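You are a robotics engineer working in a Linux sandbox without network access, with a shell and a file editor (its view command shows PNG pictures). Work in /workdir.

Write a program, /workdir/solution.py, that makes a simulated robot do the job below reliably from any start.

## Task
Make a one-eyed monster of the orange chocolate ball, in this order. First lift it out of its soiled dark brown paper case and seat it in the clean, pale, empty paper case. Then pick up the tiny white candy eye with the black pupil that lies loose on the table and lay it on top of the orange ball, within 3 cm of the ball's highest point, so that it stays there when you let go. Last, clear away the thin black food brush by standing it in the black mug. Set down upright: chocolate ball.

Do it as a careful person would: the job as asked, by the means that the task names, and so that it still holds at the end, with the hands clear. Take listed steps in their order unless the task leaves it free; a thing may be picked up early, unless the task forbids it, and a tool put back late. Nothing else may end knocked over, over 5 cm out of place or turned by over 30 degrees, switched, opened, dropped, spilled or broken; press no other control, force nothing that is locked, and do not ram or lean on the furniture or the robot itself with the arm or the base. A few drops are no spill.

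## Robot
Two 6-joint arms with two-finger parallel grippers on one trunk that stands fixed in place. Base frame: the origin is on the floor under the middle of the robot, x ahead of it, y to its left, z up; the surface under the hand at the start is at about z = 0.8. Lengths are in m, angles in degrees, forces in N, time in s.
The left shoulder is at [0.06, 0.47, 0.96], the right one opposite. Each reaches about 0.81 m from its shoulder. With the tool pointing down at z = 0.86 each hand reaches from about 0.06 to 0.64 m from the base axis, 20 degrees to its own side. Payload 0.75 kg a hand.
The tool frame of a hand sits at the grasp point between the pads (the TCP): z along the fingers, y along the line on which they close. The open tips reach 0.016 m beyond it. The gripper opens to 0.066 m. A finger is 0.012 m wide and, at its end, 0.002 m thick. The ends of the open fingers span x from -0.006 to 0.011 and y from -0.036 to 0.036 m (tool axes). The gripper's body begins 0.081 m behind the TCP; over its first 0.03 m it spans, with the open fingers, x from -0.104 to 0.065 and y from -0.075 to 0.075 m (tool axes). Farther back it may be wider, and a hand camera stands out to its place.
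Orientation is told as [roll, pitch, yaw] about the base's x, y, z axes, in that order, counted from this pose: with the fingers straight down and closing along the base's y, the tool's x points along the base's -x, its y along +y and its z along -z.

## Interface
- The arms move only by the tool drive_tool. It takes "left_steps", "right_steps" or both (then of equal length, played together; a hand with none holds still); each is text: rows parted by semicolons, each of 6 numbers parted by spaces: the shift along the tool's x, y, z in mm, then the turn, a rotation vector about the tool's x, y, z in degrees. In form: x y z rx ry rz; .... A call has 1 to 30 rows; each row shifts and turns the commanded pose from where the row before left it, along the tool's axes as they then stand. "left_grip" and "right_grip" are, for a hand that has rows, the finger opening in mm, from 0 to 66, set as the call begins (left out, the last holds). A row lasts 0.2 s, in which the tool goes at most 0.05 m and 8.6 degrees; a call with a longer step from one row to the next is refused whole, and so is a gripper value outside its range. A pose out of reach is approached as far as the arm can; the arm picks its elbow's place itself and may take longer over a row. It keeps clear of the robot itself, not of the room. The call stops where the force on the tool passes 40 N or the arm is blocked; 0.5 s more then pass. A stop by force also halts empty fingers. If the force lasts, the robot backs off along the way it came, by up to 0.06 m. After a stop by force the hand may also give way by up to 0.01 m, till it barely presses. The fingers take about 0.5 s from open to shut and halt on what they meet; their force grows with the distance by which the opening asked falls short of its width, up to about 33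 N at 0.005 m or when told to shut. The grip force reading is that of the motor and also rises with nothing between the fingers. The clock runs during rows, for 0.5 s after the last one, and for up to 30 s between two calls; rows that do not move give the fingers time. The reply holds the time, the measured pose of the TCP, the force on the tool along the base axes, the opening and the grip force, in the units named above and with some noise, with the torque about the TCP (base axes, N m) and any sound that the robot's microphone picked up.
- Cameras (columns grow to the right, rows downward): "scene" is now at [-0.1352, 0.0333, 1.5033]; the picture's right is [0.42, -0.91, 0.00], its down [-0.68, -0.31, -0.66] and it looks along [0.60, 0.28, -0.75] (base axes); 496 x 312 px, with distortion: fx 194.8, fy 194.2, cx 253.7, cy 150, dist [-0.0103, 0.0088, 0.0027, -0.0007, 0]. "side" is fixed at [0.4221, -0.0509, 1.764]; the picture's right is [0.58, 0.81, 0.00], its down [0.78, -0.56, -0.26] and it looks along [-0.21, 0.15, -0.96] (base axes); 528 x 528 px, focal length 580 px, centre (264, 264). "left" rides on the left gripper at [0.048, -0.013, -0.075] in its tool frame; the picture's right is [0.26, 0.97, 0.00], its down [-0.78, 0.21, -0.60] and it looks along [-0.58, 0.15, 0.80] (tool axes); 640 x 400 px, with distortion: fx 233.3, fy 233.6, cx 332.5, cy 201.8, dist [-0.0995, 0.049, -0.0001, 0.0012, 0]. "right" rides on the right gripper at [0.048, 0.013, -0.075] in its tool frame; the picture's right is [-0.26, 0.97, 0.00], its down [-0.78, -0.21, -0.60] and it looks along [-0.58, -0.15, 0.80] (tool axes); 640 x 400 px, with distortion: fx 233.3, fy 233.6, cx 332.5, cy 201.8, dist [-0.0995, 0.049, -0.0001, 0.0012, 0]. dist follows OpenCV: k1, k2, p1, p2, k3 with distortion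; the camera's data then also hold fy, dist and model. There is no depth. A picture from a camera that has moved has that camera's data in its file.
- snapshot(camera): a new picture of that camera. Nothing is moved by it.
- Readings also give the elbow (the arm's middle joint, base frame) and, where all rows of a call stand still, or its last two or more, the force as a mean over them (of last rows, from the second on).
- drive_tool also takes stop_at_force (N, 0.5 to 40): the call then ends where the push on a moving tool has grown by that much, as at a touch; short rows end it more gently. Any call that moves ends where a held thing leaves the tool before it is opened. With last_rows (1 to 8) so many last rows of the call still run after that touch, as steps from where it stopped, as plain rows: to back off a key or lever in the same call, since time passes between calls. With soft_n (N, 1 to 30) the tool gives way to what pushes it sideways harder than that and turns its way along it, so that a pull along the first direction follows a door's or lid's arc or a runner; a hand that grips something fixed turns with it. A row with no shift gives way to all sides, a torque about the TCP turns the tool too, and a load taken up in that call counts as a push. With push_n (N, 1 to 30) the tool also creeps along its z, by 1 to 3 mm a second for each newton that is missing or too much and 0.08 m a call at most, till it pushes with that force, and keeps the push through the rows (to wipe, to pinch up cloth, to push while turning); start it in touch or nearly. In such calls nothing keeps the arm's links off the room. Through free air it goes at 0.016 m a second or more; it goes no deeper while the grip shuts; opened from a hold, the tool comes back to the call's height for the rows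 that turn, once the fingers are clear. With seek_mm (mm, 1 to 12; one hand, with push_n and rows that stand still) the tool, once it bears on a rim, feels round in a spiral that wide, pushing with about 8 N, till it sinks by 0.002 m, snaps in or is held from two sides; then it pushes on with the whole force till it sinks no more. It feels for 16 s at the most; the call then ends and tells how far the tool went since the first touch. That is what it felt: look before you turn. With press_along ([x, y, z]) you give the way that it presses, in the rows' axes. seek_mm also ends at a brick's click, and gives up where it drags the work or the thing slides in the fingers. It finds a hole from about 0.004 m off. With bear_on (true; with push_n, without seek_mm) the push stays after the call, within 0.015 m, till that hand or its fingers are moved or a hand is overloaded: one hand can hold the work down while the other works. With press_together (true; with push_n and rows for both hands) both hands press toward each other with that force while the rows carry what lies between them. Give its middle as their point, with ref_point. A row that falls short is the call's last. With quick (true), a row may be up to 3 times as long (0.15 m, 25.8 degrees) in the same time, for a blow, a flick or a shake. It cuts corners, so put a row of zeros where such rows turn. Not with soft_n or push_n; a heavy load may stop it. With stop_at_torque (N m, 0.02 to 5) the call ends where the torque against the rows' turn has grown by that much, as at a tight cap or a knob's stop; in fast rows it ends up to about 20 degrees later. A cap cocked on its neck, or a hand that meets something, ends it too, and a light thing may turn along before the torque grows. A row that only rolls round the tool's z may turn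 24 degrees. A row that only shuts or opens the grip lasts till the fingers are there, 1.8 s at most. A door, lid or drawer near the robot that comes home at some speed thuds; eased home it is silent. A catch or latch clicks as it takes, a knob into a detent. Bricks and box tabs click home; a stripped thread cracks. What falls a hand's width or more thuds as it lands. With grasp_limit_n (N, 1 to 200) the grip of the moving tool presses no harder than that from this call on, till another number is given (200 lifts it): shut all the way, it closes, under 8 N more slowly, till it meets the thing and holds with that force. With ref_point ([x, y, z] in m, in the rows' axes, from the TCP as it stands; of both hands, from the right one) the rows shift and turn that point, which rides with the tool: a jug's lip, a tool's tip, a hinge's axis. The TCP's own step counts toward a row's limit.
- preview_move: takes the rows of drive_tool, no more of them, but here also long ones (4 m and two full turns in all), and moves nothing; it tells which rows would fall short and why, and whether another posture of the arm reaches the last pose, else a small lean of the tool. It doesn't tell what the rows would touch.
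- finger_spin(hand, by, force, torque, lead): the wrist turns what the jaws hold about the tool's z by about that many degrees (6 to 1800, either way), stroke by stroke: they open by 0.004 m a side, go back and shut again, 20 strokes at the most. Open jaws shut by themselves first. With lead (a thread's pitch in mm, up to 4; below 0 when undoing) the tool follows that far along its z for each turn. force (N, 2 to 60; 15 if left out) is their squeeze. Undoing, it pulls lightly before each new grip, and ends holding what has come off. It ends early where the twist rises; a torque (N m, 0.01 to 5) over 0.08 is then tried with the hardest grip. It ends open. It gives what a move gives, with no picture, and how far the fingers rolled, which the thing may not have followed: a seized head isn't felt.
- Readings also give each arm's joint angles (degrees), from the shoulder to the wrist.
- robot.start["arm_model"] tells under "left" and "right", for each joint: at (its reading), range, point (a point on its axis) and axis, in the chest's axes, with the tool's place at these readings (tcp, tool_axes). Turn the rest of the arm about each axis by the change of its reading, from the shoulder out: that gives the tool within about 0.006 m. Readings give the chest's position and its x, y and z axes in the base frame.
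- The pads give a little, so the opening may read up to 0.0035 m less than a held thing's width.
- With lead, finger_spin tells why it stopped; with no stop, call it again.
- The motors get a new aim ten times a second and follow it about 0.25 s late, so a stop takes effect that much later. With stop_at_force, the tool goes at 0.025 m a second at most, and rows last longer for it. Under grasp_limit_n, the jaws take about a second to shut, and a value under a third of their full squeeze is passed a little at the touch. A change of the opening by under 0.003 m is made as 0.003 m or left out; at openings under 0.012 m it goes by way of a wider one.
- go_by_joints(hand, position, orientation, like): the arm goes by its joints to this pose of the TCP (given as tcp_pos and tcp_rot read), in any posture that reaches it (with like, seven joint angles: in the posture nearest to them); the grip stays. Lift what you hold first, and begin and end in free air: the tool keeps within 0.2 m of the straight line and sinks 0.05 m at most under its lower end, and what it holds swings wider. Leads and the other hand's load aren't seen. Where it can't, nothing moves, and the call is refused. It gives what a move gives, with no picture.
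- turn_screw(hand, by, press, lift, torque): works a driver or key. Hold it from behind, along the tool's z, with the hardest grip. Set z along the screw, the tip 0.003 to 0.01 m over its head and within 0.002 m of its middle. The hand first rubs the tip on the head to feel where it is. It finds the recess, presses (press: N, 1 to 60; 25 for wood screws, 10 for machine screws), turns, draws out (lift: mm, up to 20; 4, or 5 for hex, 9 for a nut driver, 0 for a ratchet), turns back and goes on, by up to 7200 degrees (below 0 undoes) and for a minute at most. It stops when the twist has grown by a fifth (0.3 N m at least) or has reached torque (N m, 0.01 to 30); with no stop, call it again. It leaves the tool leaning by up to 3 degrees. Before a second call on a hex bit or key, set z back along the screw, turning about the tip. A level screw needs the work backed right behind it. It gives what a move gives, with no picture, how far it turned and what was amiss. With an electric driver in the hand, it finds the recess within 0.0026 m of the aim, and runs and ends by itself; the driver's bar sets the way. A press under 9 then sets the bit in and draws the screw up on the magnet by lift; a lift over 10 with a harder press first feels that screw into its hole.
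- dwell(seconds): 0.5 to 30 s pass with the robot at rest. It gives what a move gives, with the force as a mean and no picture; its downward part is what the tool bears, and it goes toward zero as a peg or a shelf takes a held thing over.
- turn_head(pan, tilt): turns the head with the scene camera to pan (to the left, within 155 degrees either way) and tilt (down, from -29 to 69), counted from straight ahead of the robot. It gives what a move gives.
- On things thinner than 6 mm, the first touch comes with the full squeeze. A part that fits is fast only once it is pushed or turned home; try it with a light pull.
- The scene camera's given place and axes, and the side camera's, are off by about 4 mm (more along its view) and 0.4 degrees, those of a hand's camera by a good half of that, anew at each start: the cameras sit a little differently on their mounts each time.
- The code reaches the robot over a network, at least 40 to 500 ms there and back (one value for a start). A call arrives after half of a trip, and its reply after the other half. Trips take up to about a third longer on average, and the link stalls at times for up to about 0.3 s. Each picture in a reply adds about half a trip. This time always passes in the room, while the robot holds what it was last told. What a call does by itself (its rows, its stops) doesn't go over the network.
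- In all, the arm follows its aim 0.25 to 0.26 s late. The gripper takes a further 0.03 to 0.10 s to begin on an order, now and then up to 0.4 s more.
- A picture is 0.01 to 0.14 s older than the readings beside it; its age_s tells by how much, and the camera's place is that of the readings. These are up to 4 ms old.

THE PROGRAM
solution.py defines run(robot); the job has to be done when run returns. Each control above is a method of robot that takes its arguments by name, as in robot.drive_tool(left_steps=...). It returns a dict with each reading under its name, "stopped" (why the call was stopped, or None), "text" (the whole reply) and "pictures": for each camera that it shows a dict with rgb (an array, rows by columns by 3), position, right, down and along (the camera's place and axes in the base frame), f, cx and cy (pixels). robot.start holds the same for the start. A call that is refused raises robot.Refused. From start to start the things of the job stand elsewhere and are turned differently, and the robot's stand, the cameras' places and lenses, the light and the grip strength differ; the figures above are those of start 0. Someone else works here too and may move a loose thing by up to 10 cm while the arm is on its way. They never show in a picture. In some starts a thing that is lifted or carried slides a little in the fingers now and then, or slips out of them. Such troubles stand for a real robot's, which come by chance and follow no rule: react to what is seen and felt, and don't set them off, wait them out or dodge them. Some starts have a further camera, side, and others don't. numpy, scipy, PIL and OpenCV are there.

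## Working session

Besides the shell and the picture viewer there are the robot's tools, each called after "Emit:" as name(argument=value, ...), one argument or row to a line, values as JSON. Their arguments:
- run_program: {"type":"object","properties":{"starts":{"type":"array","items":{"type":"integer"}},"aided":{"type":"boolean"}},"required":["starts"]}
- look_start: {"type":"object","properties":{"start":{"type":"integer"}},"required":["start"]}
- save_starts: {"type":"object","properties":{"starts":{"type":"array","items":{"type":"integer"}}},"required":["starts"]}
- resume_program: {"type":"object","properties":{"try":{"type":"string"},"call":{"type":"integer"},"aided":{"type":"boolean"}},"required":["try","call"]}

Start 0 reads:
t: 0.0
left_tcp_pos: [0.3438, 0.2388, 1.0815]
left_tcp_rot: [0.5, 0.5, -0.1]
left_contact_force: [0.1, 0.5, -1.7]
left_wrist_torque: [-0.09, 0.01, -0.04]
left_opening: 0.0661
left_finger_force: 0.0
left_joint angles: [39.2, 1.8, 0.0, 83.7, 0.0, 95.1, 39.1]
left_elbow: [0.114, 0.4259, 1.2581]
right_tcp_pos: [0.2775, -0.0847, 1.0811]
right_tcp_rot: [-0.6, 0.3, 0.1]
right_contact_force: [0.3, -0.1, -0.1]
right_wrist_torque: [-0.01, 0.04, 0.02]
right_opening: 0.0661
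right_finger_force: 0.0
right_joint angles: [60.6, 18.1, 0.0, 61.6, 0.0, 101.0, 60.4]
right_elbow: [0.1329, -0.3399, 1.227]
chest position: [-0.0, 0.0001, 0.9601]
chest axes: [[1.0, -0.0002, 0.0], [0.0002, 1.0, 0.0], [0.0, 0.0, 1.0]]
head pan, tilt: [24.9, 48.5]
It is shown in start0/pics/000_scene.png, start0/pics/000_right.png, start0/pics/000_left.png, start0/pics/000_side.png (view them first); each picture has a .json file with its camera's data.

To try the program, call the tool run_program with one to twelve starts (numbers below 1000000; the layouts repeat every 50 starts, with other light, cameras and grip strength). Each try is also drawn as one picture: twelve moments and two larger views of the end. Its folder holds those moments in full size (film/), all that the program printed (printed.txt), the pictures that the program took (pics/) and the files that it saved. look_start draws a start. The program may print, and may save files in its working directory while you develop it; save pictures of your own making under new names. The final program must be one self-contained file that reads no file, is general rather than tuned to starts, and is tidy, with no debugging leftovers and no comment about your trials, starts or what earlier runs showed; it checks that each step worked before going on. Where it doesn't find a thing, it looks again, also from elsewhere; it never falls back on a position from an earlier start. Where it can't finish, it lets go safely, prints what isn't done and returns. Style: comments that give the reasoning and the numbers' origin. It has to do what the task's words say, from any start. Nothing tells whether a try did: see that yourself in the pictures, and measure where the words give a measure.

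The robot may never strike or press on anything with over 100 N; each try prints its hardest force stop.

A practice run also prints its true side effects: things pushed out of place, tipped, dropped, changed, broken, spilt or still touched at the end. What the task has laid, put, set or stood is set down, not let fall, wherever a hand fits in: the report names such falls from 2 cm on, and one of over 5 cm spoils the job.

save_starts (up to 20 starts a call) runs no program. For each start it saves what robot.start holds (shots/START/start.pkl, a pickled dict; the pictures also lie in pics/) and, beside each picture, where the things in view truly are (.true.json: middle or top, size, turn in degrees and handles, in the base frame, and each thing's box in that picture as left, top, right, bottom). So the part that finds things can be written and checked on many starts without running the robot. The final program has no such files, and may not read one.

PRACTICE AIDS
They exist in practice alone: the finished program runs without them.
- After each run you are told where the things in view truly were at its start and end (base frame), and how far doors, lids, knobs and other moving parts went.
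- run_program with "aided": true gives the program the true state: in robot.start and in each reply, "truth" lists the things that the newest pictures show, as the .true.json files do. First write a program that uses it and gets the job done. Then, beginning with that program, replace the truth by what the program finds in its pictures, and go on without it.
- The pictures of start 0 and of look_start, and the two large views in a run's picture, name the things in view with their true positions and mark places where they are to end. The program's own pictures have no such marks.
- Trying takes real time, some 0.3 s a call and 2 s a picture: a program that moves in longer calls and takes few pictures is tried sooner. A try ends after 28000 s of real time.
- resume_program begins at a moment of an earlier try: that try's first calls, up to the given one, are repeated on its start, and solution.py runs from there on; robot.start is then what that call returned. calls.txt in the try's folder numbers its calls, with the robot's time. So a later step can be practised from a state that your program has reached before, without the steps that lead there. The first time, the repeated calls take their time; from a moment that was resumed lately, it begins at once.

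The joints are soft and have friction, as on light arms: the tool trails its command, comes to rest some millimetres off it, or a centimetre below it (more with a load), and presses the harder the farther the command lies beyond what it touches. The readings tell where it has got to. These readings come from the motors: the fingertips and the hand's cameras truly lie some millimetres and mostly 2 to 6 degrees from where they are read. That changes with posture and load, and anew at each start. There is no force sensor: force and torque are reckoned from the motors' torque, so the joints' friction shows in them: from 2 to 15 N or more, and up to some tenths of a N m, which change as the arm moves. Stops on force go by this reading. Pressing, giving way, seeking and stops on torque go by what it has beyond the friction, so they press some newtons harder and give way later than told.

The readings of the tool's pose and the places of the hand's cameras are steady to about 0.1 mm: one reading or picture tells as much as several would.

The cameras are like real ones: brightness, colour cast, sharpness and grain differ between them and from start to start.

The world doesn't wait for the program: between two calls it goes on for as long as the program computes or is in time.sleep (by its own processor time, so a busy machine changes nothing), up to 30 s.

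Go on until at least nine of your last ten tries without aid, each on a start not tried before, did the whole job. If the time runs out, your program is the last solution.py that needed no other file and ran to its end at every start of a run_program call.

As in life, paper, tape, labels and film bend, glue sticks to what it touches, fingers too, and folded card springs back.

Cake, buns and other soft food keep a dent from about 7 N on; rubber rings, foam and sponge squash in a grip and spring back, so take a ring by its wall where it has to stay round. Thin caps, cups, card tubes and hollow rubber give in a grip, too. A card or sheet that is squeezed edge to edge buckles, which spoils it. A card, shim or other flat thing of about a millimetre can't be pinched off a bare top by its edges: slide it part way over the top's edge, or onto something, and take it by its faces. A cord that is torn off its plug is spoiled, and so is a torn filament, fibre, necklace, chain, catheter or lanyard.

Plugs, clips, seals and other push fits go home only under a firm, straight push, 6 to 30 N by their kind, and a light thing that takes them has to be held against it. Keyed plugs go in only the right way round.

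```bash
cd /workdir; ls -laR . | head -50; cat start0/pics/*.json; nproc; python3 -c "import cv2, scipy, numpy; print(cv2.__version__, scipy.__version__, numpy.__version__)"; pip list 2>/dev/null
```

```text
.:
total 16
drwxr-xr-x  4 agent agent 4096 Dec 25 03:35 .
drwxr-xr-x 22 root  root  4096 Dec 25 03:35 ..
drwxr-xr-x  2 agent agent 4096 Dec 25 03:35 pics
drwxr-xr-x  3 agent agent 4096 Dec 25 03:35 start0

./pics:
total 8
drwxr-xr-x 2 agent agent 4096 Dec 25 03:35 .
drwxr-xr-x 4 agent agent 4096 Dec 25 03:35 ..

./start0:
total 12
drwxr-xr-x 3 agent agent 4096 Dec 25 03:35 .
drwxr-xr-x 4 agent agent 4096 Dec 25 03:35 ..
drwxr-xr-x 2 agent agent 4096 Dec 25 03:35 pics

./start0/pics:
total 1336
drwxr-xr-x 2 agent agent   4096 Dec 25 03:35 .
drwxr-xr-x 3 agent agent   4096 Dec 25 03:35 ..
-rw-r--r-- 1 agent agent    276 Jan  1  1970 000_left.json
-rw-r--r-- 1 agent agent 361706 Jan  1  1970 000_left.png
-rw-r--r-- 1 agent agent    278 Jan  1  1970 000_right.json
-rw-r--r-- 1 agent agent 306305 Jan  1  1970 000_right.png
-rw-r--r-- 1 agent agent    276 Jan  1  1970 000_scene.json
-rw-r--r-- 1 agent agent 235701 Jan  1  1970 000_scene.png
-rw-r--r-- 1 agent agent    194 Jan  1  1970 000_side.json
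-rw-r--r-- 1 agent agent 433459 Jan  1  1970 000_side.png
{"position": [0.2969, 0.2253, 1.1575], "right": [-0.2547, 0.9669, 0.0098], "down": [0.7813, 0.1999, 0.5913], "along": [0.5698, 0.1582, -0.8064], "f": 233.3, "cx": 332.5, "cy": 201.8, "fy": 233.6, "dist": [-0.0995, 0.049, -0.0001, 0.0012, 0], "model": "radial", "age_s": 0.021}{"position": [0.2293, -0.0717, 1.1557], "right": [0.2537, 0.9672, -0.0113], "down": [0.7794, -0.1976, 0.5946], "along": [0.5729, -0.1596, -0.804], "f": 233.3, "cx": 332.5, "cy": 201.8, "fy": 233.6, "dist": [-0.0995, 0.049, -0.0001, 0.0012, 0], "model": "radial", "age_s": 0.046}{"position": [-0.1352, 0.0333, 1.5033], "right": [0.4206, -0.9072, 0.0], "down": [-0.679, -0.3148, -0.6632], "along": [0.6017, 0.279, -0.7484], "f": 194.8, "cx": 253.7, "cy": 150.0, "fy": 194.2, "dist": [-0.0103, 0.0088, 0.0027, -0.0007, 0], "model": "radial", "age_s": 0.046}{"position": [0.4221, -0.0509, 1.764], "right": [0.585, 0.811, 0.0], "down": [0.7821, -0.5642, -0.2645], "along": [-0.2145, 0.1547, -0.9644], "f": 579.9, "cx": 264.0, "cy": 264.0, "age_s": 0.02}2
4.12.0 1.16.1 2.3.5
```

View /workdir/start0/pics/000_scene.png

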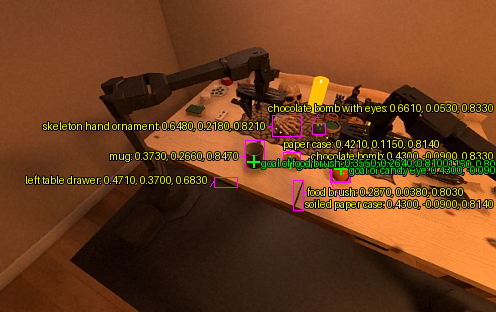

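View /workdir/start0/pics/000_right.png

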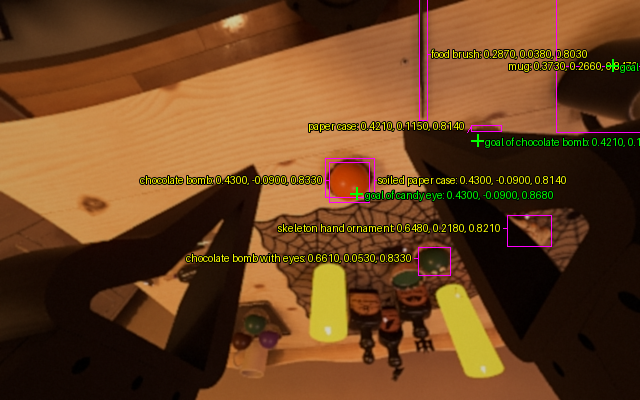

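View /workdir/start0/pics/000_left.png

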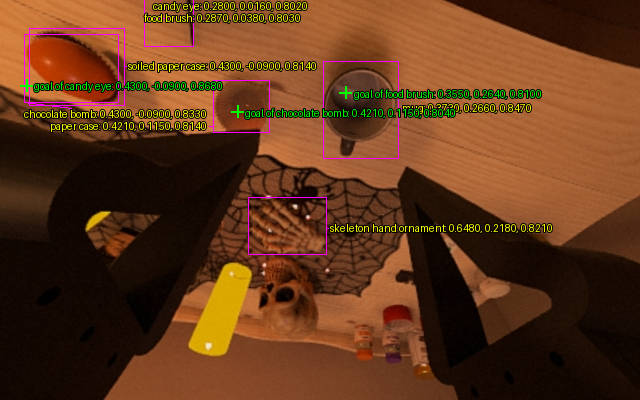

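View /workdir/start0/pics/000_side.png

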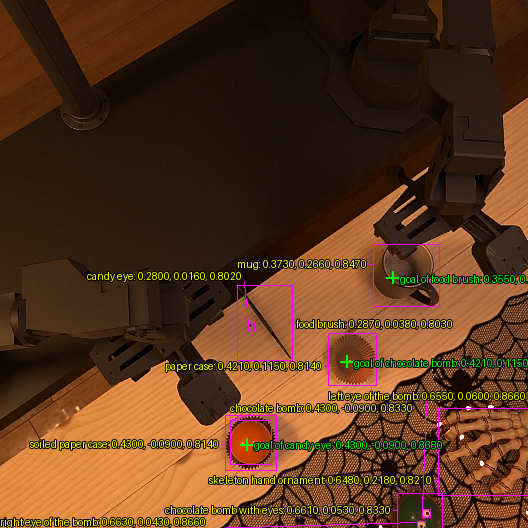

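Emit:
save_starts(
  starts=[0,1,2,3,4,5,6,7,8,9,10,11,12,13,14,15,16,17,18,19],
)

```text
shots/0: start.pkl, pics/000_scene.true.json, pics/000_right.true.json, pics/000_left.true.json, pics/000_side.true.json
shots/1: start.pkl, pics/000_scene.true.json, pics/000_right.true.json, pics/000_left.true.json, pics/000_side.true.json
shots/2: start.pkl, pics/000_scene.true.json, pics/000_right.true.json, pics/000_left.true.json, pics/000_side.true.json
shots/3: start.pkl, pics/000_scene.true.json, pics/000_right.true.json, pics/000_left.true.json, pics/000_side.true.json
shots/4: start.pkl, pics/000_scene.true.json, pics/000_right.true.json, pics/000_left.true.json, pics/000_side.true.json
shots/5: start.pkl, pics/000_scene.true.json, pics/000_right.true.json, pics/000_left.true.json, pics/000_side.true.json
shots/6: start.pkl, pics/000_scene.true.json, pics/000_right.true.json, pics/000_left.true.json, pics/000_side.true.json
shots/7: start.pkl, pics/000_scene.true.json, pics/000_right.true.json, pics/000_left.true.json, pics/000_side.true.json
shots/8: start.pkl, pics/000_scene.true.json, pics/000_right.true.json, pics/000_left.true.json, pics/000_side.true.json
shots/9: start.pkl, pics/000_scene.true.json, pics/000_right.true.json, pics/000_left.true.json, pics/000_side.true.json
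shots/10: start.pkl, pics/000_scene.true.json, pics/000_right.true.json, pics/000_left.true.json, pics/000_side.true.json
shots/11: start.pkl, pics/000_scene.true.json, pics/000_right.true.json, pics/000_left.true.json, pics/000_side.true.json
shots/12: start.pkl, pics/000_scene.true.json, pics/000_right.true.json, pics/000_left.true.json, pics/000_side.true.json
shots/13: start.pkl, pics/000_scene.true.json, pics/000_right.true.json, pics/000_left.true.json, pics/000_side.true.json
shots/14: start.pkl, pics/000_scene.true.json, pics/000_right.true.json, pics/000_left.true.json, pics/000_side.true.json
shots/15: start.pkl, pics/000_scene.true.json, pics/000_right.true.json, pics/000_left.true.json, pics/000_side.true.json
shots/16: start.pkl, pics/000_scene.true.json, pics/000_right.true.json, pics/000_left.true.json, pics/000_side.true.json
shots/17: start.pkl, pics/000_scene.true.json, pics/000_right.true.json, pics/000_left.true.json, pics/000_side.true.json
shots/18: start.pkl, pics/000_scene.true.json, pics/000_right.true.json, pics/000_left.true.json, pics/000_side.true.json
shots/19: start.pkl, pics/000_scene.true.json, pics/000_right.true.json, pics/000_left.true.json, pics/000_side.true.json
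```

```bash
cd /workdir; ls -R shots/0; cat shots/0/pics/000_side.true.json; echo; cat shots/0/pics/000_scene.true.json; python3 -c "
import pickle
d=pickle.load(open('shots/0/start.pkl','rb'))
for k,v in d.items():
    if k=='pictures':
        for c,p in v.items(): print(c,{a:(b if a!='rgb' else b.shape) for a,b in p.items()})
    else: print(k,repr(v))
"
```

```text
shots/0:
pics
start.pkl

shots/0/pics:
000_left.json
000_left.png
000_left.true.json
000_right.json
000_right.png
000_right.true.json
000_scene.json
000_scene.png
000_scene.true.json
000_side.json
000_side.png
000_side.true.json
{"time_s": 0.0, "things": [{"name": "chocolate bomb", "centre": [0.43, -0.09, 0.833], "size": [0.064, 0.064, 0.064], "yaw": -90.0, "tilt": 0, "foot_top_z": [0.801, 0.865], "box": [230, 420, 271, 464]}, {"name": "paper case", "centre": [0.421, 0.115, 0.814], "size": [0.079, 0.079, 0.029], "yaw": 43.0, "tilt": 0, "foot_top_z": [0.8, 0.829], "box": [328, 333, 376, 385]}, {"name": "candy eye", "centre": [0.28, 0.016, 0.802], "size": [0.011, 0.01, 0.004], "yaw": 102.0, "tilt": 0, "foot_top_z": [0.8, 0.804], "box": [248, 323, 254, 330]}, {"name": "food brush", "centre": [0.287, 0.038, 0.803], "size": [0.153, 0.007, 0.006], "yaw": -180.0, "tilt": 0, "foot_top_z": [0.8, 0.806], "box": [237, 285, 292, 360]}, {"name": "mug", "centre": [0.373, 0.266, 0.847], "size": [0.116, 0.078, 0.095], "yaw": 5.0, "tilt": 0, "foot_top_z": [0.8, 0.895], "handles": [[0.426, 0.271, 0.855]], "box": [373, 244, 439, 306]}, {"name": "soiled paper case", "centre": [0.43, -0.09, 0.814], "size": [0.079, 0.079, 0.029], "yaw": -90.0, "tilt": 0, "foot_top_z": [0.8, 0.829], "box": [225, 415, 276, 470]}, {"name": "skeleton hand ornament", "centre": [0.648, 0.218, 0.821], "size": [0.175, 0.135, 0.041], "yaw": -90.0, "tilt":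 0, "foot_top_z": [0.8, 0.841], "box": [438, 408, 528, 495]}, {"name": "left eye of the bomb", "centre": [0.655, 0.06, 0.866], "size": [0.011, 0.01, 0.004], "yaw": -79.0, "tilt": 15, "foot_top_z": [0.863, 0.87], "box": [422, 509, 430, 517]}, {"name": "right eye of the bomb", "centre": [0.663, 0.043, 0.866], "size": [0.011, 0.01, 0.004], "yaw": -116.0, "tilt": 16, "foot_top_z": [0.862, 0.87], "box": [417, 521, 425, 528]}, {"name": "left table drawer", "centre": [0.471, 0.37, 0.683], "handles": [[0.256, 0.37, 0.708]], "moves": "slides", "axis": [-1.0, 0.0, 0.0], "now": 0.0, "shut_open": [0.0, 0.36]}, {"name": "chocolate bomb with eyes", "centre": [0.661, 0.053, 0.833], "size": [0.064, 0.064, 0.064], "yaw": -90.0, "tilt": 0, "foot_top_z": [0.801, 0.866], "box": [397, 493, 442, 528]}]}
{"time_s": 0.0, "things": [{"name": "chocolate bomb", "centre": [0.43, -0.09, 0.833], "size": [0.064, 0.064, 0.064], "yaw": -90.0, "tilt": 0, "foot_top_z": [0.801, 0.865], "box": [331, 166, 349, 181]}, {"name": "paper case", "centre": [0.421, 0.115, 0.814], "size": [0.079, 0.079, 0.029], "yaw": 43.0, "tilt": 0, "foot_top_z": [0.8, 0.829], "box": [283, 152, 300, 167]}, {"name": "candy eye", "centre": [0.28, 0.016, 0.802], "size": [0.011, 0.01, 0.004], "yaw": 102.0, "tilt": 0, "foot_top_z": [0.8, 0.804]}, {"name": "food brush", "centre": [0.287, 0.038, 0.803], "size": [0.153, 0.007, 0.006], "yaw": -180.0, "tilt": 0, "foot_top_z": [0.8, 0.806], "box": [293, 180, 303, 210]}, {"name": "mug", "centre": [0.373, 0.266, 0.847], "size": [0.116, 0.078, 0.095], "yaw": 5.0, "tilt": 0, "foot_top_z": [0.8, 0.895], "handles": [[0.426, 0.271, 0.855]], "box": [245, 140, 264, 169]}, {"name": "soiled paper case", "centre": [0.43, -0.09, 0.814], "size": [0.079, 0.079, 0.029], "yaw": -90.0, "tilt": 0, "foot_top_z":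 [0.8, 0.829], "box": [330, 167, 350, 182]}, {"name": "skeleton hand ornament", "centre": [0.648, 0.218, 0.821], "size": [0.175, 0.135, 0.041], "yaw": -90.0, "tilt": 0, "foot_top_z": [0.8, 0.841], "box": [272, 115, 301, 136]}, {"name": "left eye of the bomb", "centre": [0.655, 0.06, 0.866], "size": [0.011, 0.01, 0.004], "yaw": -79.0, "tilt": 15, "foot_top_z": [0.863, 0.87]}, {"name": "right eye of the bomb", "centre": [0.663, 0.043, 0.866], "size": [0.011, 0.01, 0.004], "yaw": -116.0, "tilt": 16, "foot_top_z": [0.862, 0.87]}, {"name": "left table drawer", "centre": [0.471, 0.37, 0.683], "handles": [[0.256, 0.37, 0.708]], "moves": "slides", "axis": [-1.0, 0.0, 0.0], "now": 0.0, "shut_open": [0.0, 0.36], "box": [214, 177, 237, 187]}, {"name": "chocolate bomb with eyes", "centre": [0.661, 0.053, 0.833], "size": [0.064, 0.064, 0.064], "yaw": -90.0, "tilt": 0, "foot_top_z": [0.801, 0.866], "box": [312, 123, 325, 134]}]}stopped None
text 't: 0.0\nleft_tcp_pos: [0.3438, 0.2388, 1.0815]\nleft_tcp_rot: [0.5, 0.5, -0.1]\nleft_contact_force: [0.1, 0.5, -1.7]\nleft_wrist_torque: [-0.09, 0.01, -0.04]\nleft_opening: 0.0661\nleft_finger_force: 0.0\nleft_joint angles: [39.2, 1.8, 0.0, 83.7, 0.0, 95.1, 39.1]\nleft_elbow: [0.114, 0.4259, 1.2581]\nright_tcp_pos: [0.2775, -0.0847, 1.0811]\nright_tcp_rot: [-0.6, 0.3, 0.1]\nright_contact_force: [0.3, -0.1, -0.1]\nright_wrist_torque: [-0.01, 0.04, 0.02]\nright_opening: 0.0661\nright_finger_force: 0.0\nright_joint angles: [60.6, 18.1, 0.0, 61.6, 0.0, 101.0, 60.4]\nright_elbow: [0.1329, -0.3399, 1.227]\nchest position: [-0.0, 0.0001, 0.9601]\nchest axes: [[1.0, -0.0002, 0.0], [0.0002, 1.0, 0.0], [0.0, 0.0, 1.0]]\nhead pan, tilt: [24.9, 48.5]'
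t 0.0
left_tcp_pos [0.3438, 0.2388, 1.0815]
left_tcp_rot [0.5, 0.5, -0.1]
left_contact_force [0.1, 0.5, -1.7]
left_wrist_torque [-0.09, 0.01, -0.04]
left_opening 0.0661
left_finger_force 0.0
left_joint angles [39.2, 1.8, 0.0, 83.7, 0.0, 95.1, 39.1]
left_elbow [0.114, 0.4259, 1.2581]
right_tcp_pos [0.2775, -0.0847, 1.0811]
right_tcp_rot [-0.6, 0.3, 0.1]
right_contact_force [0.3, -0.1, -0.1]
right_wrist_torque [-0.01, 0.04, 0.02]
right_opening 0.0661
right_finger_force 0.0
right_joint angles [60.6, 18.1, 0.0, 61.6, 0.0, 101.0, 60.4]
right_elbow [0.1329, -0.3399, 1.227]
chest position [-0.0, 0.0001, 0.9601]
chest axes [[1.0, -0.0002, 0.0], [0.0002, 1.0, 0.0], [0.0, 0.0, 1.0]]
head pan, tilt [24.9, 48.5]
scene {'position': array([-0.1352,  0.0333,  1.5033]), 'right': array([ 0.4206, -0.9072,  0.    ]), 'down': array([-0.679 , -0.3148, -0.6632]), 'along': array([ 0.6017,  0.279 , -0.7484]), 'f': 194.8, 'cx': 253.7, 'cy': 150.0, 'fy': 194.2, 'dist': array([-0.0103,  0.0088,  0.0027, -0.0007,  0.    ]), 'model': 'radial', 'age_s': 0.046, 'rgb': (312, 496, 3)}
right {'position': array([ 0.2293, -0.0717,  1.1557]), 'right': array([ 0.2537,  0.9672, -0.0113]), 'down': array([ 0.7794, -0.1976,  0.5946]), 'along': array([ 0.5729, -0.1596, -0.804 ]), 'f': 233.3, 'cx': 332.5, 'cy': 201.8, 'fy': 233.6, 'dist': array([-0.0995,  0.049 , -0.0001,  0.0012,  0.    ]), 'model': 'radial', 'age_s': 0.046, 'rgb': (400, 640, 3)}
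left {'position': array([0.2969, 0.2253, 1.1575]), 'right': array([-0.2547,  0.9669,  0.0098]), 'down': array([0.7813, 0.1999, 0.5913]), 'along': array([ 0.5698,  0.1582, -0.8064]), 'f': 233.3, 'cx': 332.5, 'cy': 201.8, 'fy': 233.6, 'dist': array([-0.0995,  0.049 , -0.0001,  0.0012,  0.    ]), 'model': 'radial', 'age_s': 0.021, 'rgb': (400, 640, 3)}
side {'position': array([ 0.4221, -0.0509,  1.764 ]), 'right': array([0.585, 0.811, 0.   ]), 'down': array([ 0.7821, -0.5642, -0.2645]), 'along': array([-0.2145,  0.1547, -0.9644]), 'f': 579.9, 'cx': 264.0, 'cy': 264.0, 'age_s': 0.02, 'rgb': (528, 528, 3)}
arm_model {'left': {'at': [39.18, 1.82, 0.0, 83.75, -0.02, 95.13, 39.06], 'range': [[-175.0, 175.0], [-104.0, 70.0], [0.0, 0.0], [2.0, 178.0], [-175.0, 175.0], [-105.0, 126.0], [-175.0, 175.0]], 'point': [[0.06, 0.47, -0.048], [0.06, 0.47, 0.0], [0.06, 0.47, 0.0], [0.1135, 0.4264, 0.298], [0.2681, 0.3004, 0.3134], [0.3454, 0.2374, 0.3211], [0.3444, 0.2382, 0.2164]], 'axis': [[0.0, 0.0, -1.0], [0.6318, 0.7752, 0.0], [0.0, 0.0, 0.0], [0.6318, 0.7752, 0.0], [-0.7728, 0.6299, -0.0772], [0.6317, 0.7752, 0.0004], [0.0092, -0.008, 0.9999]], 'slides': [False, False, False, False, False, False, False], 'tcp': [0.3436, 0.239, 0.1214], 'tool_axes': [[-1.0, 0.0012, 0.0084], [0.0013, 1.0, 0.008], [-0.0084, 0.008, -0.9999]]}, 'right': {'at': [60.56, 18.07, 0.0, 61.56, 0.0, 101.02, 60.4], 'range': [[-175.0, 175.0], [-104.0, 70.0], [0.0, 0.0], [2.0, 178.0], [-175.0, 175.0], [-105.0, 126.0], [-175.0, 175.0]], 'point': [[0.06, -0.47, -0.0481], [0.06, -0.47, 0.0], [0.06, -0.47, 0.0], [0.1336, -0.3396, 0.2667], [0.2303, -0.1683, 0.3027], [0.2786, -0.0826, 0.3207], [0.278, -0.0837, 0.216]], 'axis': [[0.0, 0.0, 1.0], [-0.8709, 0.4915, 0.0], [0.0, 0.0, 0.0], [-0.8709, 0.4915, 0.0], [0.4834, 0.8567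, 0.1799], [-0.8709, 0.4915, -0.0001], [-0.0056, -0.01, -0.9999]], 'slides': [False, False, False, False, False, False, False], 'tcp': [0.2776, -0.0846, 0.121], 'tool_axes': [[-1.0, -0.002, 0.0048], [-0.0021, 0.9999, -0.01], [-0.0048, -0.01, -0.9999]]}}
```

```bash
cd /workdir; cat > common.py <<'E'
import pickle, json, glob, os, numpy as np
def load(s):
    d=pickle.load(open(f'/workdir/shots/{s}/start.pkl','rb'))
    T={}
    for f in glob.glob(f'/workdir/shots/{s}/pics/*.true.json'):
        for t in json.load(open(f))['things']: T.setdefault(t['name'],t)
    return d,T
E
python3 -c "
from common import *
for s in range(20):
    d,T=load(s)
    print(s,list(d['pictures']),d['left_tcp_pos'],d['right_tcp_pos'],d['head pan, tilt'],d['chest position'])
    for n,t in T.items():
        if 'eye of' in n: continue
        print('    ',n,t['centre'],t.get('size'),t.get('yaw'),t.get('tilt'))
"
```

```text
0 ['scene', 'right', 'left', 'side'] [0.3438, 0.2388, 1.0815] [0.2775, -0.0847, 1.0811] [24.9, 48.5] [-0.0, 0.0001, 0.9601]
     chocolate bomb [0.43, -0.09, 0.833] [0.064, 0.064, 0.064] -90.0 0
     paper case [0.421, 0.115, 0.814] [0.079, 0.079, 0.029] 43.0 0
     candy eye [0.28, 0.016, 0.802] [0.011, 0.01, 0.004] 102.0 0
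     food brush [0.287, 0.038, 0.803] [0.153, 0.007, 0.006] -180.0 0
     mug [0.373, 0.266, 0.847] [0.116, 0.078, 0.095] 5.0 0
     soiled paper case [0.43, -0.09, 0.814] [0.079, 0.079, 0.029] -90.0 0
     skeleton hand ornament [0.648, 0.218, 0.821] [0.175, 0.135, 0.041] -90.0 0
     left table drawer [0.471, 0.37, 0.683] None None None
     chocolate bomb with eyes [0.661, 0.053, 0.833] [0.064, 0.064, 0.064] -90.0 0
1 ['scene', 'right', 'left', 'side'] [0.2697, 0.1068, 1.0814] [0.2792, -0.079, 1.0806] [23.9, 50.5] [0.0001, -0.0, 0.96]
     chocolate bomb [0.48, -0.09, 0.833] [0.064, 0.064, 0.064] -90.0 0
     paper case [0.458, 0.07, 0.814] [0.079, 0.079, 0.029] -174.0 0
     candy eye [0.445, -0.008, 0.802] [0.011, 0.01, 0.004] -169.0 0
     food brush [0.322, 0.027, 0.803] [0.153, 0.007, 0.006] -125.0 0
     mug [0.464, 0.215, 0.847] [0.116, 0.078, 0.095] 43.0 0
     soiled paper case [0.48, -0.09, 0.814] [0.079, 0.079, 0.029] -90.0 0
2 ['scene', 'right', 'left', 'side'] [0.2613, 0.1262, 1.0817] [0.2733, -0.096, 1.1028] [0.5, 52.2] [0.0001, -0.0001, 0.9601]
     chocolate bomb [0.48, -0.09, 0.833] [0.064, 0.064, 0.064] -90.0 0
     paper case [0.472, 0.062, 0.814] [0.079, 0.079, 0.029] 48.0 0
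     candy eye [0.359, -0.075, 0.802] [0.011, 0.01, 0.004] 108.0 0
     food brush [0.388, 0.076, 0.803] [0.153, 0.007, 0.006] -91.0 0
     mug [0.443, 0.227, 0.847] [0.116, 0.078, 0.095] -153.0 0
     soiled paper case [0.48, -0.09, 0.814] [0.079, 0.079, 0.029] -90.0 0
3 ['scene', 'right', 'left', 'side'] [0.3113, 0.1687, 1.0814] [0.2616, -0.1245, 1.1047] [0.6, 62.3] [-0.0001, 0.0, 0.96]
     chocolate bomb [0.43, -0.09, 0.833] [0.064, 0.064, 0.064] -90.0 0
     paper case [0.397, 0.07, 0.814] [0.079, 0.079, 0.029] 30.0 0
     candy eye [0.249, -0.105, 0.802] [0.011, 0.01, 0.004] -56.0 0
     food brush [0.318, 0.017, 0.803] [0.153, 0.007, 0.006] -85.0 0
     mug [0.38, 0.238, 0.847] [0.116, 0.078, 0.095] -156.0 0
     soiled paper case [0.43, -0.09, 0.814] [0.079, 0.079, 0.029] -90.0 0
     skeleton hand ornament [0.648, 0.218, 0.821] [0.175, 0.135, 0.041] -90.0 0
     chocolate bomb with eyes [0.661, 0.053, 0.833] [0.064, 0.064, 0.064] -90.0 0
4 ['scene', 'right', 'left', 'side'] [0.3164, 0.1592, 1.0809] [0.278, -0.0839, 1.0808] [7.7, 49.6] [0.0002, -0.0, 0.96]
     chocolate bomb [0.48, -0.09, 0.833] [0.064, 0.064, 0.064] -90.0 0
     paper case [0.449, 0.045, 0.814] [0.079, 0.079, 0.029] -71.0 0
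     candy eye [0.323, -0.011, 0.802] [0.011, 0.01, 0.004] -53.0 0
     food brush [0.33, 0.2, 0.803] [0.153, 0.007, 0.006] -142.0 0
     mug [0.468, 0.299, 0.847] [0.116, 0.078, 0.095] 113.0 0
     soiled paper case [0.48, -0.09, 0.814] [0.079, 0.079, 0.029] -90.0 0
5 ['scene', 'right', 'left', 'side'] [0.2622, 0.1243, 1.0806] [0.2749, -0.0924, 1.0815] [3.7, 60.0] [-0.0001, 0.0, 0.9599]
     chocolate bomb [0.43, -0.09, 0.833] [0.064, 0.064, 0.064] -90.0 0
     paper case [0.424, 0.089, 0.814] [0.079, 0.079, 0.029] -113.0 0
     candy eye [0.278, -0.086, 0.802] [0.011, 0.01, 0.004] -160.0 0
     food brush [0.281, 0.181, 0.803] [0.153, 0.007, 0.006] -78.0 0
     mug [0.421, 0.244, 0.847] [0.116, 0.078, 0.095] 59.0 0
     soiled paper case [0.43, -0.09, 0.814] [0.079, 0.079, 0.029] -90.0 0
6 ['scene', 'right', 'left', 'side'] [0.341, 0.243, 1.0821] [0.3761, -0.6528, 1.0686] [5.7, 48.3] [-0.0002, -0.0001, 0.9602]
     chocolate bomb [0.48, -0.04, 0.833] [0.064, 0.064, 0.064] -90.0 0
     paper case [0.448, 0.076, 0.814] [0.079, 0.079, 0.029] -179.0 0
     candy eye [0.316, 0.109, 0.802] [0.011, 0.01, 0.004] 76.0 0
     food brush [0.354, 0.205, 0.803] [0.153, 0.007, 0.006] -91.0 0
     mug [0.478, 0.257, 0.847] [0.116, 0.078, 0.095] -74.0 0
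     round-tip piping bag [0.569, -0.438, 0.82] None None None
     teaspoon [0.63, -0.62, 0.807] [0.14, 0.029, 0.014] 0.0 0
     soiled paper case [0.48, -0.04, 0.814] [0.079, 0.079, 0.029] -90.0 0
     grass-tip piping bag [0.652, -0.438, 0.821] None None None
     round piping nozzle [0.572, -0.344, 0.814] [0.029, 0.029, 0.049] -4.0 89
7 ['scene', 'right', 'left', 'side'] [0.2621, 0.1249, 1.0809] [0.2791, -0.0804, 1.0805] [20.9, 54.7] [-0.0002, 0.0, 0.96]
     chocolate bomb [0.43, -0.09, 0.833] [0.064, 0.064, 0.064] -90.0 0
     paper case [0.395, 0.032, 0.814] [0.079, 0.079, 0.029] -3.0 0
     candy eye [0.281, 0.002, 0.802] [0.011, 0.01, 0.004] 89.0 0
     food brush [0.269, 0.118, 0.803] [0.153, 0.007, 0.006] 59.0 0
     mug [0.424, 0.298, 0.847] [0.116, 0.078, 0.095] -175.0 0
     soiled paper case [0.43, -0.09, 0.814] [0.079, 0.079, 0.029] -90.0 0
8 ['scene', 'right', 'left', 'side'] [0.2714, 0.103, 1.0807] [0.3498, -0.2295, 1.0823] [-4.5, 44.1] [-0.0001, -0.0001, 0.96]
     chocolate bomb [0.43, -0.14, 0.833] [0.064, 0.064, 0.064] -90.0 0
     paper case [0.397, -0.017, 0.814] [0.079, 0.079, 0.029] -96.0 0
     candy eye [0.299, -0.144, 0.802] [0.011, 0.01, 0.004] 12.0 0
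     food brush [0.287, -0.022, 0.803] [0.153, 0.007, 0.006] -106.0 0
     mug [0.403, 0.171, 0.847] [0.116, 0.078, 0.095] -98.0 0
     soiled paper case [0.43, -0.14, 0.814] [0.079, 0.079, 0.029] -90.0 0
     round piping nozzle [0.522, -0.444, 0.814] [0.029, 0.029, 0.049] -4.0 89
     short flameless candle [0.698, -0.238, 0.875] [0.076, 0.076, 0.15] -50.0 0
     right table drawer [0.471, -0.32, 0.683] None None None
     grass piping nozzle [0.601, -0.444, 0.814] [0.029, 0.029, 0.049] -177.0 90
     round-tip piping bag [0.519, -0.538, 0.82] None None None
9 ['scene', 'right', 'left', 'side'] [0.2647, 0.1196, 1.0808] [0.2664, -0.1148, 1.0813] [26.2, 55.4] [-0.0001, 0.0001, 0.9599]
     chocolate bomb [0.43, -0.09, 0.833] [0.064, 0.064, 0.064] -90.0 0
     paper case [0.407, 0.074, 0.814] [0.079, 0.079, 0.029] -72.0 0
     candy eye [0.244, -0.076, 0.802] [0.011, 0.01, 0.004] -97.0 0
     food brush [0.293, 0.12, 0.803] [0.153, 0.007, 0.006] -127.0 0
     mug [0.331, 0.291, 0.847] [0.116, 0.078, 0.095] 86.0 0
     soiled paper case [0.43, -0.09, 0.814] [0.079, 0.079, 0.029] -90.0 0
10 ['scene', 'right', 'left', 'side'] [0.3439, 0.2387, 1.0817] [0.2746, -0.093, 1.0803] [18.2, 48.0] [0.0, -0.0, 0.9599]
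     chocolate bomb [0.43, -0.09, 0.833] [0.064, 0.064, 0.064] -90.0 0
     paper case [0.427, 0.068, 0.814] [0.079, 0.079, 0.029] -154.0 0
     candy eye [0.273, 0.009, 0.802] [0.011, 0.01, 0.004] 160.0 0
     food brush [0.269, 0.141, 0.803] [0.153, 0.007, 0.006] 131.0 0
     mug [0.356, 0.293, 0.847] [0.116, 0.078, 0.095] -178.0 0
     soiled paper case [0.43, -0.09, 0.814] [0.079, 0.079, 0.029] -90.0 0
     skeleton hand ornament [0.648, 0.218, 0.821] [0.175, 0.135, 0.041] -90.0 0
     left table drawer [0.471, 0.37, 0.683] None None None
     chocolate bomb with eyes [0.661, 0.053, 0.833] [0.064, 0.064, 0.064] -90.0 0
11 ['scene', 'right', 'left', 'side'] [0.2793, 0.2189, 1.1254] [0.2863, -0.0476, 1.0802] [18.8, 42.6] [-0.0, -0.0001, 0.96]
     chocolate bomb [0.48, -0.04, 0.833] [0.064, 0.064, 0.064] -90.0 0
     paper case [0.439, 0.071, 0.814] [0.079, 0.079, 0.029] -55.0 0
     food brush [0.349, 0.226, 0.803] [0.153, 0.007, 0.006] 48.0 0
     mug [0.484, 0.306, 0.847] [0.116, 0.078, 0.095] 76.0 0
     soiled paper case [0.48, -0.04, 0.814] [0.079, 0.079, 0.029] -90.0 0
12 ['scene', 'right', 'left', 'side'] [0.2636, 0.1209, 1.1178] [0.2741, -0.095, 1.0812] [8.3, 59.2] [0.0001, -0.0001, 0.9601]
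     chocolate bomb [0.48, -0.09, 0.833] [0.064, 0.064, 0.064] -90.0 0
     paper case [0.469, 0.039, 0.814] [0.079, 0.079, 0.029] 131.0 0
     food brush [0.325, 0.119, 0.803] [0.153, 0.007, 0.006] -102.0 0
     mug [0.454, 0.261, 0.847] [0.116, 0.078, 0.095] -37.0 0
     soiled paper case [0.48, -0.09, 0.814] [0.079, 0.079, 0.029] -90.0 0
13 ['scene', 'right', 'left', 'side'] [0.2689, 0.1093, 1.0815] [0.3233, -0.7226, 1.0694] [8.9, 49.0] [-0.0, -0.0002, 0.96]
     chocolate bomb [0.48, -0.09, 0.833] [0.064, 0.064, 0.064] -90.0 0
     paper case [0.476, 0.03, 0.814] [0.079, 0.079, 0.029] -179.0 0
     candy eye [0.303, -0.085, 0.802] [0.011, 0.01, 0.004] 169.0 0
     food brush [0.334, 0.063, 0.803] [0.153, 0.007, 0.006] -120.0 0
     mug [0.467, 0.153, 0.847] [0.116, 0.078, 0.095] 66.0 0
     soiled paper case [0.48, -0.09, 0.814] [0.079, 0.079, 0.029] -90.0 0
     round-tip piping bag [0.569, -0.488, 0.82] None None None
     teaspoon [0.63, -0.67, 0.807] [0.14, 0.029, 0.014] 0.0 0
14 ['scene', 'right', 'left', 'side'] [0.2664, 0.1165, 1.0809] [0.309, -0.1741, 1.1332] [2.7, 48.1] [0.0001, 0.0002, 0.96]
     chocolate bomb [0.43, -0.14, 0.833] [0.064, 0.064, 0.064] -90.0 0
     paper case [0.409, 0.007, 0.814] [0.079, 0.079, 0.029] -114.0 0
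     candy eye [0.293, -0.171, 0.802] [0.011, 0.01, 0.004] 93.0 0
     food brush [0.29, 0.135, 0.803] [0.153, 0.007, 0.006] 25.0 0
     mug [0.438, 0.169, 0.847] [0.116, 0.078, 0.095] -83.0 0
     soiled paper case [0.43, -0.14, 0.814] [0.079, 0.079, 0.029] -90.0 0
15 ['scene', 'right', 'left', 'side'] [0.3146, 0.2765, 1.135] [0.282, -0.0665, 1.0798] [24.8, 48.1] [-0.0, -0.0, 0.96]
     chocolate bomb [0.43, -0.04, 0.833] [0.064, 0.064, 0.064] -90.0 0
     paper case [0.436, 0.088, 0.814] [0.079, 0.079, 0.029] 172.0 0
     candy eye [0.344, 0.017, 0.802] [0.011, 0.01, 0.004] -32.0 0
     food brush [0.353, 0.149, 0.803] [0.153, 0.007, 0.006] 100.0 0
     mug [0.418, 0.361, 0.847] [0.116, 0.078, 0.095] -73.0 0
     soiled paper case [0.43, -0.04, 0.814] [0.079, 0.079, 0.029] -90.0 0
16 ['scene', 'right', 'left', 'side'] [0.3014, 0.1863, 1.0813] [0.2885, -0.0265, 1.0792] [20.1, 44.5] [0.0002, 0.0001, 0.9599]
     chocolate bomb [0.43, -0.04, 0.833] [0.064, 0.064, 0.064] -90.0 0
     paper case [0.415, 0.142, 0.814] [0.079, 0.079, 0.029] -89.0 0
     candy eye [0.32, -0.005, 0.802] [0.011, 0.01, 0.004] -95.0 0
     food brush [0.314, 0.122, 0.803] [0.153, 0.007, 0.006] -64.0 0
     mug [0.413, 0.336, 0.847] [0.116, 0.078, 0.095] -56.0 0
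     soiled paper case [0.43, -0.04, 0.814] [0.079, 0.079, 0.029] -90.0 0
     chocolate bomb with eyes [0.661, 0.103, 0.833] [0.064, 0.064, 0.064] -90.0 0
     skeleton hand ornament [0.648, 0.268, 0.821] [0.175, 0.135, 0.041] -90.0 0
17 ['scene', 'right', 'left', 'side'] [0.2757, 0.0912, 1.0811] [0.312, -0.1676, 1.0811] [-1.8, 41.7] [-0.0, -0.0, 0.96]
     chocolate bomb [0.43, -0.14, 0.833] [0.064, 0.064, 0.064] -90.0 0
     paper case [0.42, 0.016, 0.814] [0.079, 0.079, 0.029] -109.0 0
     candy eye [0.275, -0.122, 0.802] [0.011, 0.01, 0.004] -118.0 0
     food brush [0.273, 0.024, 0.803] [0.153, 0.007, 0.006] 94.0 0
     mug [0.382, 0.179, 0.847] [0.116, 0.078, 0.095] 129.0 0
     soiled paper case [0.43, -0.14, 0.814] [0.079, 0.079, 0.029] -90.0 0
     round piping nozzle [0.522, -0.444, 0.814] [0.029, 0.029, 0.049] -4.0 89
     short flameless candle [0.698, -0.238, 0.875] [0.076, 0.076, 0.15] -50.0 0
18 ['scene', 'right', 'left', 'side'] [0.2709, 0.1041, 1.1106] [0.27, -0.1061, 1.0817] [21.6, 49.7] [-0.0001, 0.0, 0.9599]
     chocolate bomb [0.43, -0.14, 0.833] [0.064, 0.064, 0.064] -90.0 0
     paper case [0.391, 0.015, 0.814] [0.079, 0.079, 0.029] 22.0 0
     candy eye [0.342, -0.075, 0.802] [0.011, 0.01, 0.004] -46.0 0
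     food brush [0.306, 0.136, 0.803] [0.153, 0.007, 0.006] -137.0 0
     mug [0.435, 0.216, 0.847] [0.116, 0.078, 0.095] 87.0 0
     soiled paper case [0.43, -0.14, 0.814] [0.079, 0.079, 0.029] -90.0 0
19 ['scene', 'right', 'left', 'side'] [0.316, 0.161, 1.0817] [0.2651, -0.1169, 1.0815] [2.9, 43.1] [0.0002, 0.0001, 0.9602]
     chocolate bomb [0.43, -0.09, 0.833] [0.064, 0.064, 0.064] -90.0 0
     paper case [0.42, 0.07, 0.814] [0.079, 0.079, 0.029] 166.0 0
     candy eye [0.312, -0.129, 0.802] [0.011, 0.01, 0.004] -104.0 0
     food brush [0.351, 0.138, 0.803] [0.153, 0.007, 0.006] 92.0 0
     mug [0.368, 0.29, 0.847] [0.116, 0.078, 0.095] -167.0 0
     soiled paper case [0.43, -0.09, 0.814] [0.079, 0.079, 0.029] -90.0 0
     skeleton hand ornament [0.648, 0.218, 0.821] [0.175, 0.135, 0.041] -90.0 0
     chocolate bomb with eyes [0.661, 0.053, 0.833] [0.064, 0.064, 0.064] -90.0 0
     paper case of the bomb with eyes [0.662, 0.05, 0.815] [0.079, 0.079, 0.029] -70.0 0
```

Emit:
save_starts(
  starts=[20,21,22,23,24,25,26,27,28,29,30,31,32,33,34,35,36,37,38,39],
)

```text
shots/20: start.pkl, pics/000_scene.true.json, pics/000_right.true.json, pics/000_left.true.json, pics/000_side.true.json
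shots/21: start.pkl, pics/000_scene.true.json, pics/000_right.true.json, pics/000_left.true.json, pics/000_side.true.json
shots/22: start.pkl, pics/000_scene.true.json, pics/000_right.true.json, pics/000_left.true.json, pics/000_side.true.json
shots/23: start.pkl, pics/000_scene.true.json, pics/000_right.true.json, pics/000_left.true.json, pics/000_side.true.json
shots/24: start.pkl, pics/000_scene.true.json, pics/000_right.true.json, pics/000_left.true.json, pics/000_side.true.json
shots/25: start.pkl, pics/000_scene.true.json, pics/000_right.true.json, pics/000_left.true.json, pics/000_side.true.json
shots/26: start.pkl, pics/000_scene.true.json, pics/000_right.true.json, pics/000_left.true.json, pics/000_side.true.json
shots/27: start.pkl, pics/000_scene.true.json, pics/000_right.true.json, pics/000_left.true.json, pics/000_side.true.json
shots/28: start.pkl, pics/000_scene.true.json, pics/000_right.true.json, pics/000_left.true.json, pics/000_side.true.json
shots/29: start.pkl, pics/000_scene.true.json, pics/000_right.true.json, pics/000_left.true.json, pics/000_side.true.json
shots/30: start.pkl, pics/000_scene.true.json, pics/000_right.true.json, pics/000_left.true.json, pics/000_side.true.json
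shots/31: start.pkl, pics/000_scene.true.json, pics/000_right.true.json, pics/000_left.true.json, pics/000_side.true.json
shots/32: start.pkl, pics/000_scene.true.json, pics/000_right.true.json, pics/000_left.true.json, pics/000_side.true.json
shots/33: start.pkl, pics/000_scene.true.json, pics/000_right.true.json, pics/000_left.true.json, pics/000_side.true.json
shots/34: start.pkl, pics/000_scene.true.json, pics/000_right.true.json, pics/000_left.true.json, pics/000_side.true.json
shots/35: start.pkl, pics/000_scene.true.json, pics/000_right.true.json, pics/000_left.true.json, pics/000_side.true.json
shots/36: start.pkl, pics/000_scene.true.json, pics/000_right.true.json, pics/000_left.true.json, pics/000_side.true.json
shots/37: start.pkl, pics/000_scene.true.json, pics/000_right.true.json, pics/000_left.true.json, pics/000_side.true.json
shots/38: start.pkl, pics/000_scene.true.json, pics/000_right.true.json, pics/000_left.true.json, pics/000_side.true.json
shots/39: start.pkl, pics/000_scene.true.json, pics/000_right.true.json, pics/000_left.true.json, pics/000_side.true.json
```

```bash
cd /workdir; python3 -c "
from common import *
import cv2
for k,ss in enumerate([[0,1,2],[3,4,6]]):
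    rows=[]
    for s in ss:
        d,T=load(s)
        P=d['pictures']
        ims=[cv2.resize(P[c]['rgb'],(int(P[c]['rgb'].shape[1]*400/P[c]['rgb'].shape[0]),400)) for c in ['scene','left','right']]
        print(s,[ (P[c]['rgb'].shape,P[c]['f']) for c in P])
        r=np.hstack(ims); r=np.pad(r,((0,0),(0,max(0,2000-r.shape[1])),(0,0)))[:,:2000]
        rows.append(r)
    cv2.imwrite(f'pics/m{k}.png',np.vstack(rows)[...,::-1])
"
```

```text
0 [((312, 496, 3), 194.8), ((400, 640, 3), 233.3), ((400, 640, 3), 233.3), ((528, 528, 3), 579.9)]
1 [((312, 496, 3), 237.7), ((400, 640, 3), 233.3), ((400, 640, 3), 233.3), ((528, 528, 3), 725.3)]
2 [((312, 496, 3), 198.2), ((400, 640, 3), 233.3), ((400, 640, 3), 233.3), ((528, 528, 3), 619.1)]
3 [((312, 496, 3), 210.7), ((400, 640, 3), 233.3), ((400, 640, 3), 233.3), ((528, 528, 3), 641.7)]
4 [((312, 496, 3), 246.9), ((400, 640, 3), 233.3), ((400, 640, 3), 233.3), ((528, 528, 3), 725.3)]
6 [((312, 496, 3), 231.4), ((400, 640, 3), 233.3), ((400, 640, 3), 233.3), ((528, 528, 3), 725.3)]
```

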